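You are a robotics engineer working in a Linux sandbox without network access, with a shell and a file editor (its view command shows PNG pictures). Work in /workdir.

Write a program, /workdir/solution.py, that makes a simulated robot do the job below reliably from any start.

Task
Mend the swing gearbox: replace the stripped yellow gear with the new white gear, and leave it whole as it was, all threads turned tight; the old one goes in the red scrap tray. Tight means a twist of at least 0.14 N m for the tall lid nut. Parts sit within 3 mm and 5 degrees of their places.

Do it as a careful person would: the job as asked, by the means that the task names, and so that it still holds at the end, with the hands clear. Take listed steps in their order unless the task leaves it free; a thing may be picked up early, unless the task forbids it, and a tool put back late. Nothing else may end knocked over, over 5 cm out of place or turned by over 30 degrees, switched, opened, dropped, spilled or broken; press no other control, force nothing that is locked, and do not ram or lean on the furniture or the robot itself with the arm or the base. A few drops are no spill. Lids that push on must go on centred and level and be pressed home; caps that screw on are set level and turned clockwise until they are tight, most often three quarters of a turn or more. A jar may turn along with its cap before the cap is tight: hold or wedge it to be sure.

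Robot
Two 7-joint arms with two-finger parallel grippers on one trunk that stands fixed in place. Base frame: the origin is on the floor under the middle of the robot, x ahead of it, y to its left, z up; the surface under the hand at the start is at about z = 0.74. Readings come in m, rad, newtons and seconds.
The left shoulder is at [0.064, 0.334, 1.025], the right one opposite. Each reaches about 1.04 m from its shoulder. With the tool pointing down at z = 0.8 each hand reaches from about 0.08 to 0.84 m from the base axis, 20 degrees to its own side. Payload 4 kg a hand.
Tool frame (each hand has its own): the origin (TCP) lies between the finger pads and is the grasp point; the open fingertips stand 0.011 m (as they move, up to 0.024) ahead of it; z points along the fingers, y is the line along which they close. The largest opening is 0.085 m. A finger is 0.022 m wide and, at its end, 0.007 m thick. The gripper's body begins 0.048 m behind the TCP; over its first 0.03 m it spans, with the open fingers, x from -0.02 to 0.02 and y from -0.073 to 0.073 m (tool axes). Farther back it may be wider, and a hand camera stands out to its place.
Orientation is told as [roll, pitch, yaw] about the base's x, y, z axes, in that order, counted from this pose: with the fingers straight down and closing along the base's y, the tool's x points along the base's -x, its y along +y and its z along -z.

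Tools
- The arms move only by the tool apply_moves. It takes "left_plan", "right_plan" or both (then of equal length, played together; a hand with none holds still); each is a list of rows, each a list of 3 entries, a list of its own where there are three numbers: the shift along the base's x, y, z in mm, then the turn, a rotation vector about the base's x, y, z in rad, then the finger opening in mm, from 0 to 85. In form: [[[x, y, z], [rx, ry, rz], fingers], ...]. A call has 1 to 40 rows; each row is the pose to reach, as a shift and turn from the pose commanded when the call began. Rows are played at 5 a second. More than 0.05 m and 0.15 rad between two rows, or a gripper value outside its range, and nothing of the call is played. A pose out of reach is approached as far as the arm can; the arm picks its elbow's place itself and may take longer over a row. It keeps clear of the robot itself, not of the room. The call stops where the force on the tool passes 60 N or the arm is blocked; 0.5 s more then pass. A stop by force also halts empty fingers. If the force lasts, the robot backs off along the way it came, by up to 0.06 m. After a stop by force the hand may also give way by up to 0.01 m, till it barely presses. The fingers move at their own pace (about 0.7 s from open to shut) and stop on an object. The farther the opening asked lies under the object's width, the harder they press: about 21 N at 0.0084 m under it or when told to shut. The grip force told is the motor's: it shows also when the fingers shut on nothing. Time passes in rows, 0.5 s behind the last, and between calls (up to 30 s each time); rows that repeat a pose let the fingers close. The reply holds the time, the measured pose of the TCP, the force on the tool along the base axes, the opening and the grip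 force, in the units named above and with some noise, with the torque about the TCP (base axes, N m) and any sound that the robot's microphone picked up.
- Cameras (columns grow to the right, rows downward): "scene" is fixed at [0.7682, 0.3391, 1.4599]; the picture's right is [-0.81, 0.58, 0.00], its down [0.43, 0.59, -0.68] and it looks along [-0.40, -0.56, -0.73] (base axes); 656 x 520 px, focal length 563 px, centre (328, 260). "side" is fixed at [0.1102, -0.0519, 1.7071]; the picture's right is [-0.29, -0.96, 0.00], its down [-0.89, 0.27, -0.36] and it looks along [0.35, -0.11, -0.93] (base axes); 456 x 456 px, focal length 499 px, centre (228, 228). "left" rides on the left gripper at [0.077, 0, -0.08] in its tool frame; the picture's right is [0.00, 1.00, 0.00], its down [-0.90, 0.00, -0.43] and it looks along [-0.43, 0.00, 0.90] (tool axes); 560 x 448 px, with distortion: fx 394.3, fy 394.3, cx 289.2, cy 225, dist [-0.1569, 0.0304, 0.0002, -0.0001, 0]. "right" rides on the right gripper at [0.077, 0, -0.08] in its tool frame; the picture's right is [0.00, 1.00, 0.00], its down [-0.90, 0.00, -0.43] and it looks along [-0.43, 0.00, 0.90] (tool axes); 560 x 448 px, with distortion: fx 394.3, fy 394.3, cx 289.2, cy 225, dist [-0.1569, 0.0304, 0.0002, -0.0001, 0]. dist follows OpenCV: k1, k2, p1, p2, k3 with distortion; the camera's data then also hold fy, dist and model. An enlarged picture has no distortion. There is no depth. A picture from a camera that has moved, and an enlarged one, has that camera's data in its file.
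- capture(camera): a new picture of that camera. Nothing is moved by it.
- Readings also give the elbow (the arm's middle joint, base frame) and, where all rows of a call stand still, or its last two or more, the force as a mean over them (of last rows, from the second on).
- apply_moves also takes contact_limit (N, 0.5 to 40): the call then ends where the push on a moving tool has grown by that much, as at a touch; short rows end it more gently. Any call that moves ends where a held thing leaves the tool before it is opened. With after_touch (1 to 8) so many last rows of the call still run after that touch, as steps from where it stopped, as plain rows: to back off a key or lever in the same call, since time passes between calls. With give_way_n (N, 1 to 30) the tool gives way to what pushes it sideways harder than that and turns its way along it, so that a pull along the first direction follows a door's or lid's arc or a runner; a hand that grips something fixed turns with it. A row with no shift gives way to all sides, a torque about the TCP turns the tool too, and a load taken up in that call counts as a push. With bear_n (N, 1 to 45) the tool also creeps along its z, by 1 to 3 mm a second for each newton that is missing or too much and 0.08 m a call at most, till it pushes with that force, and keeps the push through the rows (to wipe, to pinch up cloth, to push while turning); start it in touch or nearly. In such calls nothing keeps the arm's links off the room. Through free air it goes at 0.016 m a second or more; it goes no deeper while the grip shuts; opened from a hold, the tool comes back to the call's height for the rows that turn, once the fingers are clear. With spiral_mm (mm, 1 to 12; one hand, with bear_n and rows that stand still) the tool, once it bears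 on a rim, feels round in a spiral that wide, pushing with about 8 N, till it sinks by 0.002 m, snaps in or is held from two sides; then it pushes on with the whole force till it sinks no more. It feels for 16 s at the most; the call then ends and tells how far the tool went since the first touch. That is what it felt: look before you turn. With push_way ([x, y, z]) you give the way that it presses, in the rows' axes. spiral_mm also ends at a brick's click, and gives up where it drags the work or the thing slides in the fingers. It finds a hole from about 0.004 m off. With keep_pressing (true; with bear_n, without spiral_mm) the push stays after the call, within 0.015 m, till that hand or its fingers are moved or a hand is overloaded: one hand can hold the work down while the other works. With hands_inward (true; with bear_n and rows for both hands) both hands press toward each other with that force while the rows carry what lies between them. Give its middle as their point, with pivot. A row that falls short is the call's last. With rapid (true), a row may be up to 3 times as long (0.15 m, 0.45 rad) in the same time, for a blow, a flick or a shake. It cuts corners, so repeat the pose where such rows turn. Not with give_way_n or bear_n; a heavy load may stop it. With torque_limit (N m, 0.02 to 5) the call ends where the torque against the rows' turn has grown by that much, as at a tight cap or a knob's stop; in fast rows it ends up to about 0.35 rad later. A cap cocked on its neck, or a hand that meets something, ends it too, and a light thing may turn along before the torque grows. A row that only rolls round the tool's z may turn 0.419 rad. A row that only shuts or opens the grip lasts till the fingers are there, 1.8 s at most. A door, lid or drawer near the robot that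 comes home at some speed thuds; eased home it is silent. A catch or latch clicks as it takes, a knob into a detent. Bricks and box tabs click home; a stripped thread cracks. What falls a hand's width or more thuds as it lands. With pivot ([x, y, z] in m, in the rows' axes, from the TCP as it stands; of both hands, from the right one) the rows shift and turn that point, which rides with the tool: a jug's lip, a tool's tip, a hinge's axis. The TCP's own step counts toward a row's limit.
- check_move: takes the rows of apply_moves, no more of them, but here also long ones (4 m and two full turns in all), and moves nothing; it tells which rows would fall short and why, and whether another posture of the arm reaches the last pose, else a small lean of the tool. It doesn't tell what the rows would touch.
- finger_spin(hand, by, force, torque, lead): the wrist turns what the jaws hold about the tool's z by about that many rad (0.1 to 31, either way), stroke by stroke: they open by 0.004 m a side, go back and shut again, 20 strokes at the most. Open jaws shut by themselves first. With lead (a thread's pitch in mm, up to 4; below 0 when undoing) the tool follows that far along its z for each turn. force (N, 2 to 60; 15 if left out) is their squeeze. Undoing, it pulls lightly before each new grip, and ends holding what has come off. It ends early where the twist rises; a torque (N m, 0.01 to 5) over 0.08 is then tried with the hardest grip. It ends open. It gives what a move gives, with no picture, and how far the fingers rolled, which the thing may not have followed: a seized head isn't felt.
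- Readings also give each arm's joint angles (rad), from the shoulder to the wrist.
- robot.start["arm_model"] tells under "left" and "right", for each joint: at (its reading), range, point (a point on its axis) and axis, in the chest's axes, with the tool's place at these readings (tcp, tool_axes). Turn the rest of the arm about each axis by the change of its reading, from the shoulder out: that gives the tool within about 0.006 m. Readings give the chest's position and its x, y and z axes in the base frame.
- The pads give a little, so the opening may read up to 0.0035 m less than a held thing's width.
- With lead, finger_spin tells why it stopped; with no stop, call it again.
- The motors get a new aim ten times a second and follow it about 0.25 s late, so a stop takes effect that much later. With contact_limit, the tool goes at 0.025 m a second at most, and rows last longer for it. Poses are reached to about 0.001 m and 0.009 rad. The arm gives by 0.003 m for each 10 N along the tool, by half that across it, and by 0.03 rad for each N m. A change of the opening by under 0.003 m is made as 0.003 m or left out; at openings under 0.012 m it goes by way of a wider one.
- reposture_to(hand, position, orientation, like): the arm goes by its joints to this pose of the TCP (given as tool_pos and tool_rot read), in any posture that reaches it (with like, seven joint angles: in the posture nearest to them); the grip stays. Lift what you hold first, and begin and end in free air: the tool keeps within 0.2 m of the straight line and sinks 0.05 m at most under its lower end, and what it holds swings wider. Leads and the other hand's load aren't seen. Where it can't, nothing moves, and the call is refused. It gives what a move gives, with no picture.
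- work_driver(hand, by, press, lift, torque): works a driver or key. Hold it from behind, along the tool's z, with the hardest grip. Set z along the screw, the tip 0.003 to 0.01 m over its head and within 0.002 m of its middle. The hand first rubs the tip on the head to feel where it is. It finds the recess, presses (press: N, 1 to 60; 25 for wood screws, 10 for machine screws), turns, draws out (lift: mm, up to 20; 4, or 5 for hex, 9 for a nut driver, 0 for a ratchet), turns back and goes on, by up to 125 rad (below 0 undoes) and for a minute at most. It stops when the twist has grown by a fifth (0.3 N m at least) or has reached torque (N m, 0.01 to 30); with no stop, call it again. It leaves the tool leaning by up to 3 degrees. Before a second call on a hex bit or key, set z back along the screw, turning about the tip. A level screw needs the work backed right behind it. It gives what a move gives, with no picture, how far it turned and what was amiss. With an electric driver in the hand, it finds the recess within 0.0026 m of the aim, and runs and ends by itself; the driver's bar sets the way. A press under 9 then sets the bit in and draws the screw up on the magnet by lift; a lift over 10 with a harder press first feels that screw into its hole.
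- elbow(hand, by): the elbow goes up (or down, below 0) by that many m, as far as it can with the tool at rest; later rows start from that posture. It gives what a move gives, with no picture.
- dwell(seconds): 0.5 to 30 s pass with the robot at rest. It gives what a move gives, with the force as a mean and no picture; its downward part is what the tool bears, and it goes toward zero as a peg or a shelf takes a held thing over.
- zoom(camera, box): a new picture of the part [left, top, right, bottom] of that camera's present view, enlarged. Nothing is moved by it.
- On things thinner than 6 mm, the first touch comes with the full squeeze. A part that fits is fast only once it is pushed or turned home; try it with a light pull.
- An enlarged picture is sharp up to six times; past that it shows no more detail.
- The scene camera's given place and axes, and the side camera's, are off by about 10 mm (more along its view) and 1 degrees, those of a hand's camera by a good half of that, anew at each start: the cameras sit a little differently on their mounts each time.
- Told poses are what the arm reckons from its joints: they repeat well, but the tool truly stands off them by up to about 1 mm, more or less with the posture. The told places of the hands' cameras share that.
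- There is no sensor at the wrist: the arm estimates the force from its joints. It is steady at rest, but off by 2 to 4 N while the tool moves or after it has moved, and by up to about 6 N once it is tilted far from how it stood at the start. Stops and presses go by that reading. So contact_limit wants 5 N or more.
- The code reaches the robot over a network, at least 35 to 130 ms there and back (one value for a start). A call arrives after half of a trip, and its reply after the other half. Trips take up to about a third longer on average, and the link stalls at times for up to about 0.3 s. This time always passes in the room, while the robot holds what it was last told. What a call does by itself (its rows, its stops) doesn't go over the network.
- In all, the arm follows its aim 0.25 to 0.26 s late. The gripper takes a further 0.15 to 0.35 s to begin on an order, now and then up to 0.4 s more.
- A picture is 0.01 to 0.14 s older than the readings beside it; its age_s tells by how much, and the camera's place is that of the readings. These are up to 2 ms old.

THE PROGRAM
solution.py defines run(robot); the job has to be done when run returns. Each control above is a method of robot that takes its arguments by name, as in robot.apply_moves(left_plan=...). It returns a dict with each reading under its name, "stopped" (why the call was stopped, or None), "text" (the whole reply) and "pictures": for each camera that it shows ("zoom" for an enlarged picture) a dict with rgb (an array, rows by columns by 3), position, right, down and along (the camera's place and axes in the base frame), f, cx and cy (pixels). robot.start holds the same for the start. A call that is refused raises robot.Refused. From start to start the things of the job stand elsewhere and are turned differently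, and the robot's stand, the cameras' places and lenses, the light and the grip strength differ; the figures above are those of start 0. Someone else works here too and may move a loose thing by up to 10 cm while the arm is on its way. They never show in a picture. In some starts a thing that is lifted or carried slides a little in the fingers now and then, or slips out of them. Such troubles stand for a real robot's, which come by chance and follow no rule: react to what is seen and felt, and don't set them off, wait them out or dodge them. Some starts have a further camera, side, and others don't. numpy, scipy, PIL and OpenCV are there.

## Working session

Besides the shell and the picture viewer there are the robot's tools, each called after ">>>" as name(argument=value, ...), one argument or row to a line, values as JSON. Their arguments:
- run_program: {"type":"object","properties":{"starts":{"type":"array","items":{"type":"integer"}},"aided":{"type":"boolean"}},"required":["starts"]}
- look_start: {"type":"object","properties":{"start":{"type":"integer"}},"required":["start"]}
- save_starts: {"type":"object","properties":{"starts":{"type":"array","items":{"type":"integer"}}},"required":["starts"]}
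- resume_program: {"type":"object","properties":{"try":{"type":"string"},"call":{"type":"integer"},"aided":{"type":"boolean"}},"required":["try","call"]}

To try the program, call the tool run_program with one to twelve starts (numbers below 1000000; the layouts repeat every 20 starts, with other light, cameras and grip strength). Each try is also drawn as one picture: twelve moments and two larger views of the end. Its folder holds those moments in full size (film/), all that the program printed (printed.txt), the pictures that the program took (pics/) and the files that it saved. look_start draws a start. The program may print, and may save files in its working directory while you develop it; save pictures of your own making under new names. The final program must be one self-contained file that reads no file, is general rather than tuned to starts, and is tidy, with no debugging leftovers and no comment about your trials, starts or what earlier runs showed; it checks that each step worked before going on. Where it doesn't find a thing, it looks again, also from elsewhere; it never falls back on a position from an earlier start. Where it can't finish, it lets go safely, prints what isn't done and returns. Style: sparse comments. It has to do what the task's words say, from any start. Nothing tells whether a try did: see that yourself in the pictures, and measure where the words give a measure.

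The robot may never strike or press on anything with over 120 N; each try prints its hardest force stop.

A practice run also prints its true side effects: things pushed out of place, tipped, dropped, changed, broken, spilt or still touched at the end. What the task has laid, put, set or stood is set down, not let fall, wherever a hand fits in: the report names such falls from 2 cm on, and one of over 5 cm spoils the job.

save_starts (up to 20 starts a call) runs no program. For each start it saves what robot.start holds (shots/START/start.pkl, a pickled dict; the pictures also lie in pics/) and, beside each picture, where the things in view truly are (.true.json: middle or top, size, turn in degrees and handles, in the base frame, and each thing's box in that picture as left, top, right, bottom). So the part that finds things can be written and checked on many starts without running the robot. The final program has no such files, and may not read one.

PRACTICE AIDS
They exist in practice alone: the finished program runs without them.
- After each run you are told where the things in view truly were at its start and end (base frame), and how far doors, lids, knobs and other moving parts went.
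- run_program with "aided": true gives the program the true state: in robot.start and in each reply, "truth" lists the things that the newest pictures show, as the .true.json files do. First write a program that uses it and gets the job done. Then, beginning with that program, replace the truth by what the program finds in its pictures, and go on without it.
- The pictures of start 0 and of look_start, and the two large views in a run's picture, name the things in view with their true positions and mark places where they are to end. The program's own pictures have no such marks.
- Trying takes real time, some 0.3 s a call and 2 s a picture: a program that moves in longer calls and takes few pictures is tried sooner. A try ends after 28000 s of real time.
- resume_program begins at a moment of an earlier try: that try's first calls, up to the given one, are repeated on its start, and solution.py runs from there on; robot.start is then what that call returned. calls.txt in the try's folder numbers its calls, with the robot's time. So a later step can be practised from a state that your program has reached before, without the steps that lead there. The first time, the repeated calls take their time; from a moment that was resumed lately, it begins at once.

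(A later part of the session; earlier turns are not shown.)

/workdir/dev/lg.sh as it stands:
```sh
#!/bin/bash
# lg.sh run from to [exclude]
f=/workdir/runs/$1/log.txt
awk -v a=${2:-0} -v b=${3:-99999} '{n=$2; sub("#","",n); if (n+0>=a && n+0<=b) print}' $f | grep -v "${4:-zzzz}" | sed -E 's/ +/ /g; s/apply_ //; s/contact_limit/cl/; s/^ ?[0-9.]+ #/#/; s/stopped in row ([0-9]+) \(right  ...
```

>>> run_program(
  starts=[0,6,9,13,16,11],
  aided=true,
)

```text
start 0: the program ran to its end; ended at 951 s after 486 calls; force stops 0; side effects: none; picture: runs/034_start0/film.png
truly, at the start (base frame, m): new white gear middle [0.273, -0.125, 0.75], turned -86.0 degrees; gearbox lid middle [0.39, -0.157, 0.816], turned -90.0 degrees; tall lid nut middle [0.39, -0.108, 0.822], turned -90.0 degrees; tall lid nut middle [0.39, -0.206, 0.822], turned -90.0 degrees; blue swing knob middle [0.39, -0.15, 0.851], turned -90.0 degrees; scrap top [0.413, -0.335, 0.744], turned -109.0 degrees; red scrap tray middle [0.413, -0.335, 0.754], turned -109.0 degrees; table fan motor middle [0.439, -0.147, 0.795], turned -90.0 degrees; gearbox parts board middle [0.355, 0.035, 0.75], turned -90.0 degrees; gearbox leaflet middle [0.683, -0.016, 0.873], turned -89.0 degrees
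truly, at the end (base frame, m): black crank gear middle [0.389, -0.177, 0.8], turned -89.0 degrees; new white gear middle [0.273, -0.125, 0.75], turned -86.0 degrees; clutch spring middle [0.294, 0.001, 0.758], turned -90.0 degrees; gearbox lid middle [0.356, 0.029, 0.77], turned -90.0 degrees; tall lid nut middle [0.417, 0.078, 0.772], turned 92.0 degrees; tall lid nut middle [0.417, -0.007, 0.772], turned -75.0 degrees; blue swing knob middle [0.294, 0.069, 0.764], turned 180.0 degrees; stripped yellow gear middle [0.398, -0.157, 0.805], turned 157.0 degrees; scrap top [0.413, -0.335, 0.744], turned -109.0 degrees; table fan motor middle [0.439, -0.147, 0.795], turned -90.0 degrees; gearbox parts board middle [0.355, 0.035, 0.75], turned -90.0 degrees; red scrap tray middle [0.413, -0.335, 0.754], turned -109.0 degrees; gearbox leaflet middle [0.683, -0.016, 0.873], turned -89.0 degrees; red work shorts middle [0.437, 0.395, 0.767], its own corners (two of the hem, then the upper outer ends) [[0.48, 0.357, 0.741], [0.475, 0.484, 0.741], [0.477, 0.425, 0.753], [0.526, 0.395, 0.741]], the middle of its top edge [0.461, 0.536, 0.774], 24% lying open
Stopped: the old gear was not found. Not done: take off the old gear, fit the new gear, fit the spring, fit the lid, fit the lid nut, fit the lid nut, fit the knob
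t=951 elbow -0.34 calls 486

start 6: the program ran to its end; ended at 1251 s after 550 calls; force stops 0; side effects: none; picture: runs/034_start6/film.png
truly, at the start (base frame, m): new white gear middle [0.296, 0.022, 0.762], turned -97.0 degrees; gearbox lid middle [0.39, -0.157, 0.816], turned -90.0 degrees; tall lid nut middle [0.39, -0.108, 0.822], turned -90.0 degrees; tall lid nut middle [0.39, -0.206, 0.822], turned -90.0 degrees; blue swing knob middle [0.39, -0.15, 0.851], turned -90.0 degrees; scrap top [0.301, -0.34, 0.744], turned -80.0 degrees; gearbox leaflet middle [0.741, -0.083, 0.873], turned -82.0 degrees; table fan motor middle [0.439, -0.147, 0.795], turned -90.0 degrees; gearbox parts board middle [0.333, 0.065, 0.75], turned -106.0 degrees; red scrap tray middle [0.301, -0.34, 0.754], turned -80.0 degrees
truly, at the end (base frame, m): new white gear middle [0.39, -0.15, 0.802], turned -108.0 degrees; gearbox lid middle [0.39, -0.156, 0.816], turned -90.0 degrees; tall lid nut middle [0.39, -0.108, 0.822], turned 144.0 degrees; tall lid nut middle [0.39, -0.206, 0.822], turned 2.0 degrees; blue swing knob middle [0.39, -0.15, 0.851], turned -68.0 degrees; stripped yellow gear middle [0.336, -0.334, 0.754], turned 4.0 degrees; scrap top [0.301, -0.34, 0.744], turned -80.0 degrees; table fan motor middle [0.439, -0.147, 0.795], turned -90.0 degrees; gearbox parts board middle [0.333, 0.065, 0.75], turned -106.0 degrees; red scrap tray middle [0.301, -0.34, 0.754], turned -80.0 degrees; gearbox leaflet middle [0.741, -0.083, 0.873], turned -82.0 degrees; red work shorts middle [0.437, 0.395, 0.767], its own corners (two of the hem, then the upper outer ends) [[0.48, 0.357, 0.741], [0.475, 0.484, 0.741], [0.477, 0.425, 0.753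], [0.526, 0.395, 0.741]], the middle of its top edge [0.461, 0.536, 0.774], 24% lying open
The gearbox is mended and the old gear is in the tray.
t=1251 elbow -0.36 calls 550

start 9: the program ran to its end; ended at 1263 s after 591 calls; force stops 0; side effects: none; picture: runs/034_start9/film.png
truly, at the start (base frame, m): new white gear middle [0.355, 0.016, 0.762], turned -160.0 degrees; gearbox lid middle [0.39, -0.157, 0.816], turned -90.0 degrees; tall lid nut middle [0.39, -0.108, 0.822], turned -90.0 degrees; tall lid nut middle [0.39, -0.206, 0.822], turned -90.0 degrees; blue swing knob middle [0.39, -0.15, 0.851], turned -90.0 degrees; scrap top [0.427, -0.387, 0.744], turned -61.0 degrees; gearbox parts board middle [0.348, 0.056, 0.75], turned -125.0 degrees; table fan motor middle [0.439, -0.147, 0.795], turned -90.0 degrees; red scrap tray middle [0.427, -0.387, 0.754], turned -61.0 degrees; gearbox leaflet middle [0.683, -0.196, 0.873], turned -88.0 degrees
truly, at the end (base frame, m): new white gear middle [0.39, -0.15, 0.802], turned -171.0 degrees; gearbox lid middle [0.39, -0.157, 0.816], turned -90.0 degrees; tall lid nut middle [0.39, -0.108, 0.822], turned -71.0 degrees; tall lid nut middle [0.39, -0.206, 0.822], turned -67.0 degrees; blue swing knob middle [0.39, -0.15, 0.851], turned -97.0 degrees; stripped yellow gear middle [0.444, -0.379, 0.754], turned 7.0 degrees; scrap top [0.427, -0.387, 0.744], turned -61.0 degrees; table fan motor middle [0.439, -0.147, 0.795], turned -90.0 degrees; gearbox parts board middle [0.348, 0.057, 0.75], turned -125.0 degrees; gearbox leaflet middle [0.683, -0.196, 0.873], turned -88.0 degrees; red scrap tray middle [0.427, -0.387, 0.754], turned -61.0 degrees; red work shorts middle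 [0.437, 0.395, 0.767], its own corners (two of the hem, then the upper outer ends) [[0.48, 0.357, 0.741], [0.475, 0.484, 0.741], [0.478, 0.425, 0.753], [0.526, 0.395, 0.741]], the middle of its top edge [0.461, 0.536, 0.774], 24% lying open
The gearbox is mended and the old gear is in the tray.
t=1263 elbow -0.34 calls 591

start 13: the program ran to its end; ended at 1318 s after 603 calls; force stops 0; side effects: none; picture: runs/034_start13/film.png
truly, at the start (base frame, m): new white gear middle [0.35, 0.063, 0.762], turned 58.0 degrees; gearbox lid middle [0.39, -0.157, 0.816], turned -90.0 degrees; tall lid nut middle [0.39, -0.108, 0.822], turned -90.0 degrees; tall lid nut middle [0.39, -0.206, 0.822], turned -90.0 degrees; blue swing knob middle [0.39, -0.15, 0.851], turned -90.0 degrees; scrap top [0.498, -0.37, 0.744], turned -100.0 degrees; table fan motor middle [0.439, -0.147, 0.795], turned -90.0 degrees; gearbox parts board middle [0.335, 0.08, 0.75], turned -123.0 degrees; red scrap tray middle [0.498, -0.37, 0.754], turned -100.0 degrees; gearbox leaflet middle [0.723, -0.171, 0.873], turned -98.0 degrees
truly, at the end (base frame, m): new white gear middle [0.39, -0.15, 0.802], turned 69.0 degrees; gearbox lid middle [0.399, -0.159, 0.831], turned -79.0 degrees; tall lid nut middle [0.41, 0.083, 0.772], turned -124.0 degrees; tall lid nut middle [0.365, 0.012, 0.772], turned -125.0 degrees; blue swing knob middle [0.301, 0.143, 0.764], turned 178.0 degrees; stripped yellow gear middle [0.479, -0.366, 0.754], turned 0.0 degrees; scrap top [0.498, -0.37, 0.744], turned -100.0 degrees; table fan motor middle [0.439, -0.147, 0.795], turned -90.0 degrees; gearbox parts board middle [0.335, 0.08, 0.75], turned -122.0 degrees; gearbox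 leaflet middle [0.723, -0.171, 0.873], turned -98.0 degrees; red scrap tray middle [0.498, -0.37, 0.754], turned -100.0 degrees; red work shorts middle [0.437, 0.395, 0.767], its own corners (two of the hem, then the upper outer ends) [[0.48, 0.357, 0.741], [0.475, 0.484, 0.741], [0.478, 0.425, 0.753], [0.526, 0.395, 0.741]], the middle of its top edge [0.461, 0.536, 0.774], 24% lying open
Stopped: a place is out of reach. Not done: fit the lid, fit the lid nut, fit the lid nut, fit the knob
t=1318 elbow -0.36 calls 603

start 16: the program ran to its end; ended at 1057 s after 494 calls; force stops 0; side effects: none; picture: runs/034_start16/film.png
truly, at the start (base frame, m): new white gear middle [0.405, 0.055, 0.762], turned -49.0 degrees; gearbox lid middle [0.39, -0.157, 0.816], turned -90.0 degrees; tall lid nut middle [0.39, -0.108, 0.822], turned -90.0 degrees; tall lid nut middle [0.39, -0.206, 0.822], turned -90.0 degrees; blue swing knob middle [0.39, -0.15, 0.851], turned -90.0 degrees; scrap top [0.413, -0.321, 0.744], turned -108.0 degrees; gearbox leaflet middle [0.65, -0.065, 0.873], turned -90.0 degrees; table fan motor middle [0.439, -0.147, 0.795], turned -90.0 degrees; red scrap tray middle [0.413, -0.321, 0.754], turned -108.0 degrees; gearbox parts board middle [0.359, 0.085, 0.75], turned -102.0 degrees
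truly, at the end (base frame, m): new white gear middle [0.389, -0.15, 0.802], turned -68.0 degrees; gearbox lid middle [0.39, -0.157, 0.816], turned -90.0 degrees; tall lid nut middle [0.39, -0.108, 0.822], turned -9.0 degrees; tall lid nut middle [0.39, -0.206, 0.822], turned -13.0 degrees; blue swing knob middle [0.39, -0.15, 0.851], turned -91.0 degrees; stripped yellow gear middle [0.396, -0.315, 0.754], turned 9.0 degrees; scrap top [0.413, -0.321, 0.744], turned -108.0 degrees; table fan motor middle [0.439, -0.147, 0.795], turned -90.0 degrees; gearbox leaflet middle [0.65, -0.065, 0.873], turned -90.0 degrees; red scrap tray middle [0.413, -0.321, 0.754], turned -108.0 degrees; gearbox parts board middle [0.359, 0.085, 0.75], turned -102.0 degrees; red work shorts middle [0.437, 0.395, 0.767], its own corners (two of the hem, then the upper outer ends) [[0.48, 0.357, 0.741], [0.475, 0.484, 0.741], [0.477, 0.425, 0.753], [0.526, 0.395, 0.741]], the middle of its top edge [0.461, 0.536, 0.774], 24% lying open
The gearbox is mended and the old gear is in the tray.
t=1057 elbow -0.34 calls 494

start 11: the program ran to its end; ended at 1291 s after 630 calls; force stops 0; side effects: none; picture: runs/034_start11/film.png
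truly, at the start (base frame, m): new white gear middle [0.314, -0.069, 0.75], turned -126.0 degrees; gearbox lid middle [0.39, -0.157, 0.816], turned -90.0 degrees; tall lid nut middle [0.39, -0.108, 0.822], turned -90.0 degrees; tall lid nut middle [0.39, -0.206, 0.822], turned -90.0 degrees; blue swing knob middle [0.39, -0.15, 0.851], turned -90.0 degrees; scrap top [0.379, -0.375, 0.744], turned -113.0 degrees; red scrap tray middle [0.379, -0.375, 0.754], turned -113.0 degrees; gearbox leaflet middle [0.677, -0.14, 0.873], turned -79.0 degrees; table fan motor middle [0.439, -0.147, 0.795], turned -90.0 degrees; gearbox parts board middle [0.355, 0.035, 0.75], turned -90.0 degrees
truly, at the end (base frame, m): new white gear middle [0.39, -0.15, 0.802], turned -107.0 degrees; gearbox lid middle [0.39, -0.157, 0.816], turned -90.0 degrees; tall lid nut middle [0.39, -0.108, 0.822], turned -6.0 degrees; tall lid nut middle [0.39, -0.206, 0.822], turned -89.0 degrees; blue swing knob middle [0.39, -0.15, 0.851], turned -80.0 degrees; stripped yellow gear middle [0.364, -0.368, 0.754], turned 5.0 degrees; scrap top [0.379, -0.375, 0.744], turned -113.0 degrees; table fan motor middle [0.439, -0.147, 0.795], turned -90.0 degrees; gearbox parts board middle [0.355, 0.035, 0.75], turned -90.0 degrees; gearbox leaflet middle [0.677, -0.14, 0.873], turned -79.0 degrees; red scrap tray middle [0.379, -0.375, 0.754], turned -113.0 degrees; red work shorts middle [0.437, 0.395, 0.767], its own corners (two of the hem, then the upper outer ends) [[0.48, 0.357, 0.741], [0.475, 0.484, 0.741], [0.477, 0.425, 0.753], [0.526, 0.395, 0.741]], the middle of its top edge [0.461, 0.536, 0.774], 24% lying open
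The gearbox is mended and the old gear is in the tray.
t=1291 elbow -0.34 calls 630
```

```bash
cd /workdir; python3 dev/dg.py 034 | sed -E 's/r\[[^]]*\]//g; s/ +/ /g'
```

```text
034_start0 
 #91 DROP[put lid nut]; #91 heard: thud stopped in row 21 ; #93 seek lid nut; #123 found [405.42 -0.12 752.62] ; #133 DROP[put lid nut]; #134 heard: thud; #136 seek lid nut; #166 found [403.86 -0.1 753.07] ; #239 DROP[put lid]; #240 heard: thud; #242 seek lid; #263 found [354.95 34.12 752.48] ; #313 DROP[put old gear]; #316 seek old gear; #337 weak old gear 0.21 [ 394.; #346 weak old gear 0.11 [ 388.; #359 weak old gear 0.20 [ 384.; #370 repost; #376 weak old gear 0.17 [ 380.; #388 weak old gear 0.21 [ 396.; #400 weak old gear 0.18 [ 384.; #414 weak old gear 0.21 [ 404.; #428 weak old gear 0.14 [347.3; #436 repost; #442 weak old gear 0.18 [ 384.; #454 weak old gear 0.20 [ 374.; #467 weak old gear 0.20 [ 382.; #471 weak old gear 0.00 None; #483 weak old gear 0.17 [356.8; #485 weak old gear 0.00 None
034_start11 S.18 S.21 S.25 | S.18 S.21 S.25 |
 #48 DROP[put knob]; #49 heard: thud; #51 seek knob; #81 found [301.33 53.74 752.06] ; #138 DROP[put lid nut]; #140 seek lid nut; #170 found [410.25 20.24 752.14] ; #181 DROP[put lid nut]; #184 seek lid nut; #202 found [417.21 77.77 752.75] ; #255 DROP[take lid nut]; #258 seek lid nut; #267 found [ 390.71 -204.99 805.4 ] ; #303 DROP[put lid]; #304 heard: thud; #306 seek lid; #327 found [369.16 -39.15 751.96] ; #358 DROP[put spring]; #359 heard: thud; #361 seek spring; #379 found [294.35 1.81 752.26] ; #432 DROP[put new gear]; #444 found [ 390.74 -149. 793.17] 
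034_start13 
 #50 DROP[take new gear]; #51 heard: thud; #74 lay_down new gear; #93 found [ 274.63 -150.32 740.45] ; #103 DROP[put knob]; #104 heard: thud; #106 seek knob; #124 found [300.87 141.43 751.61] ; #173 DROP[take lid nut]; #176 seek lid nut; #185 found [ 389.87 -108.03 805.68] ; #287 DROP[take spring]; #290 seek spring; #299 found [ 390.25 -150.63 811.62] ; #327 DROP[take old gear]; #330 seek old gear; #339 found [ 390.09 -150.59 793.05] ; #398 spiral[spring][-0.9, 0.2, -1.1]; #412 DROP[put lid]; #415 seek lid; #439 weak lid 0.09 [ 372.34 -1; #454 weak lid 0.07 [404.85 11.; #469 weak lid 0.40 [ 383.96 -1; #485 weak lid 0.10 [ 392.12 -1; #497 weak lid 0.16 [ 378.37 -1; #502 weak lid 0.41 [ 365.49 -1; #504 repost; #508 weak lid 0.00 None; #523 weak lid 0.25 [353.64 -94; #538 weak lid 0.13 [304.18 21.; #552 weak lid 0.13 [389.23 24.; #558 weak lid 0.34 [ 384.18 -1; #574 weak lid 0.17 [280.07 38.; #588 weak lid 0.11 [222.23 90.; #602 weak lid 0.35 [ 358.34 -2; #602 found [ 365.49 -131.24 762.96] 
034_start16 S.18 S.21 S.25 | S.18 S.21 -.25 |
 #50 DROP[take new gear]; #51 heard: thud; #74 lay_down new gear; #92 found [ 274.34 -150.44 740.68] ; #223 DROP[take spring]; #226 seek spring; #235 found [ 389.87 -149.67 810.98] ; #323 DROP[take lid]; #326 seek lid; #347 found [360.14 86.32 751.67] 
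034_start6 S.18 S.21 S.25 | S.18 S.21 S.25 |
 #178 DROP[take lid]; #181 seek lid; #203 found [ 389.96 -162.22 797.16] ; #217 slid[lid][ 0.1 0.4 -8.2]; #297 slid[spring][-0. 0. -1.7]; #322 spiral[lid][-3.6, 0.0, 0.0]; #323 lower lid NO; #332 spiral[lid][-0.6, 2.8, 0.0]; #333 lower lid NO; #342 spiral[lid][-3.1, -0.7, 0.0]; #343 lower lid NO; #352 spiral[lid][-3.8, 0.6, 0.0]; #353 lower lid NO; #353 put lid NO; #353 lay_down lid; #360 seek lid; #372 found [ 253.4 -142.96 739.84] ; #386 slid[lid][ 0. 0. -4.7]; #403 DROP[put lid nut]; #406 seek lid nut; #415 found [ 390.38 -106.94 805.98] ; #437 slid[lid nut][ 0.7 0. -2.8]
034_start9 S.18 S.21 -.25 | S.18 S.21 S.25 |
 #44 sight new gear NO; #84 found [ 274.57 -149.3 740.71] ; #102 spiral[knob][-0.4, -0.1, -6.1]; #209 DROP[put lid]; #210 heard: thud; #212 seek lid; #233 found [348.72 57.73 752.76] ; #266 slid[spring][-0.1 0.3 -1.6]; #362 DROP[put lid nut]; #365 seek lid nut; #398 weak lid nut 0.35 [429.27; #413 weak lid nut 0.35 [426.09; #428 weak lid nut 0.29 [426.16; #440 found [424.56 55.56 753.14] ; #554 DROP[put knob]; #557 seek knob; #566 found [ 389.71 -149.83 840.42] 
```

```bash
cd /workdir; W=180 dev/lg.sh 034_start0 309 348 "fit \|apply\|TRUE [^s]" ; W=180 dev/lg.sh 034_start13 408 440 "fit \|apply\|TRUE [^g]\|TRUE gearbox [^l]"
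```

```text
#312 TRUE stripped yellow gear (0.389, -0.15, 0.876) -90.0 0
#312 -> grip old gear True [389.46 -148.44 865.58] r[0.002, -0.001, -0.04]
#312 -> take old gear None [389.46 -148.44 865.58] r[0.002, -0.001, -0.04]
#312 put old gear
#313 TRUE stripped yellow gear (0.389, -0.15, 0.875) -90.0 0
#313 HARNESS left the tool old gear [390.75 -178.93 908. ]
#314 TRUE stripped yellow gear (0.398, -0.157, 0.805) 157.0 90
#316 seek old gear
#318 look 112 pose-aim [-0.22 -0.41 0.23] [3. -0. 0.]
#321 look 114 pose-aim [-0.07 0.04 -0.2 ] [4. -0. 1.]
#324 look 116 pose-aim [-0.32 -0.06 0.23] [1. 0. 2.]
#325 -> find_on_post old gear 0.17 [391.5 -151.19 791.11] r[0.002, -0.001, 0.205]
#327 look 118 pose-aim [0.39 0.04 0.18] [-3. 1. -3.]
#328 find_part 0.34 [394.24 -166.17 795.16] r[0.598, -0.102, -0.264] 2.6s
#330 look 120 pose-aim [-0.28 -0.59 -0.47] [3. -3. 0.]
#333 look 122 pose-aim [-0.08 0.34 0.35] [-2. -2. -4.]
#336 look 124 pose-aim [0.3 0.19 -0.33] [0. -1. -0.]
#337 find_part 0.19 [398. -168.36 797.46] r[0.606, -0.07, -0.745] 4.4s
#337 -> find_loose old gear 0.21 [394.1 -165.67 793.65] r[0.618, -0.096, -0.266]
#339 look 126 pose-aim [-0.18 0.16 0.24] [4. 1. -2.]
#340 find_part 0.66 [389.23 -209.87 754.59] r[1.923, -0.141, -3.066] 3.0s
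#342 look 128 pose-aim [0.09 -0.09 -0.36] [-2. 0. 0.]
#345 look 130 pose-aim [0.05 -0.05 0.14] [-2. 3. 0.]
#346 find_part 0.11 [388.97 -183.49 745.37] r[0.0, 0.0, 0.188] 3.1s
#346 -> find_loose old gear 0.11 [388.97 -183.49 745.37] r[0.0, 0.0, 0.188]
#348 look 132 pose-aim [-0.17 0.17 0.17] [1. -3. -2.]
#411 TRUE gearbox lid (0.332, 0.074, 0.785) -122.0 0
#411 -> grip lid True [335.5 80.14 766.36] r[0.001, -0.001, -0.561]
#411 -> take lid None [335.5 80.14 766.36] r[0.001, -0.001, -0.561]
#411 put lid
#412 HARNESS left the tool lid [389.95 -156.97 908.69]
#413 TRUE gearbox lid (0.399, -0.159, 0.831) -79.0 49
#415 seek lid
#417 look 130 pose-aim [-0.05 0.29 0.17] [-3. -4. 4.]
#420 look 132 pose-aim [0.34 0.58 0.22] [1. -1. 2.]
#423 look 134 pose-aim [0.18 -0.12 0.64] [-0. -1. -1.]
#424 -> find_on_post lid 0.00 None
#426 look 136 pose-aim [-0.46 -0.02 -0.15] [-2. 0. 3.]
#427 find_part 0.02 [530.78 -94.4 748.23] r[0.0, 0.0, -0.676] 4.9s
#428 find_part 0.12 [367.77 -4.19 777.53] r[-2.913, -1.176, 0.196] 2.6s
#429 find_part 0.15 [434.11 52.91 763.1 ] r[0.021, -1.408, -0.556] 3.0s
#430 find_part 0.28 [333.54 -175.25 776.61] r[-0.046, -3.055, 0.032] 3.4s
#432 look 141 pose-aim [-0.34 -0.51 -0.08] [-1. 0. -3.]
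#435 look 143 pose-aim [0.14 0.43 -0.06] [-3. -6. 3.]
#438 look 145 pose-aim [-0.15 -0.32 -0.15] [-3. -1. -1.]
#439 find_part 0.09 [372.34 -188.63 777.25] r[0.545, -3.094, 2.736] 4.6s
#439 -> find_loose lid 0.09 [372.34 -188.63 777.25] r[0.545, -3.094, 2.736]
```

```bash
cd /workdir; ls; cat dev/build.sh; wc -l src/*.py
```

```text
__pycache__
dev
pics
runs
shots
solution.py
src
start0
#!/bin/bash
cd /workdir
if [ "$1" = final ]; then cat src/[a-e]_*.py > solution.py; else cat src/[a-e]_*.py src/z_dev.py $1 > solution.py; fi
python3 -m py_compile solution.py && wc -l solution.py
  346 src/a_core.py
  149 src/b_models.py
  137 src/c_find.py
  207 src/d_hand.py
  523 src/e_job.py
   83 src/z_dev.py
 1445 total
```

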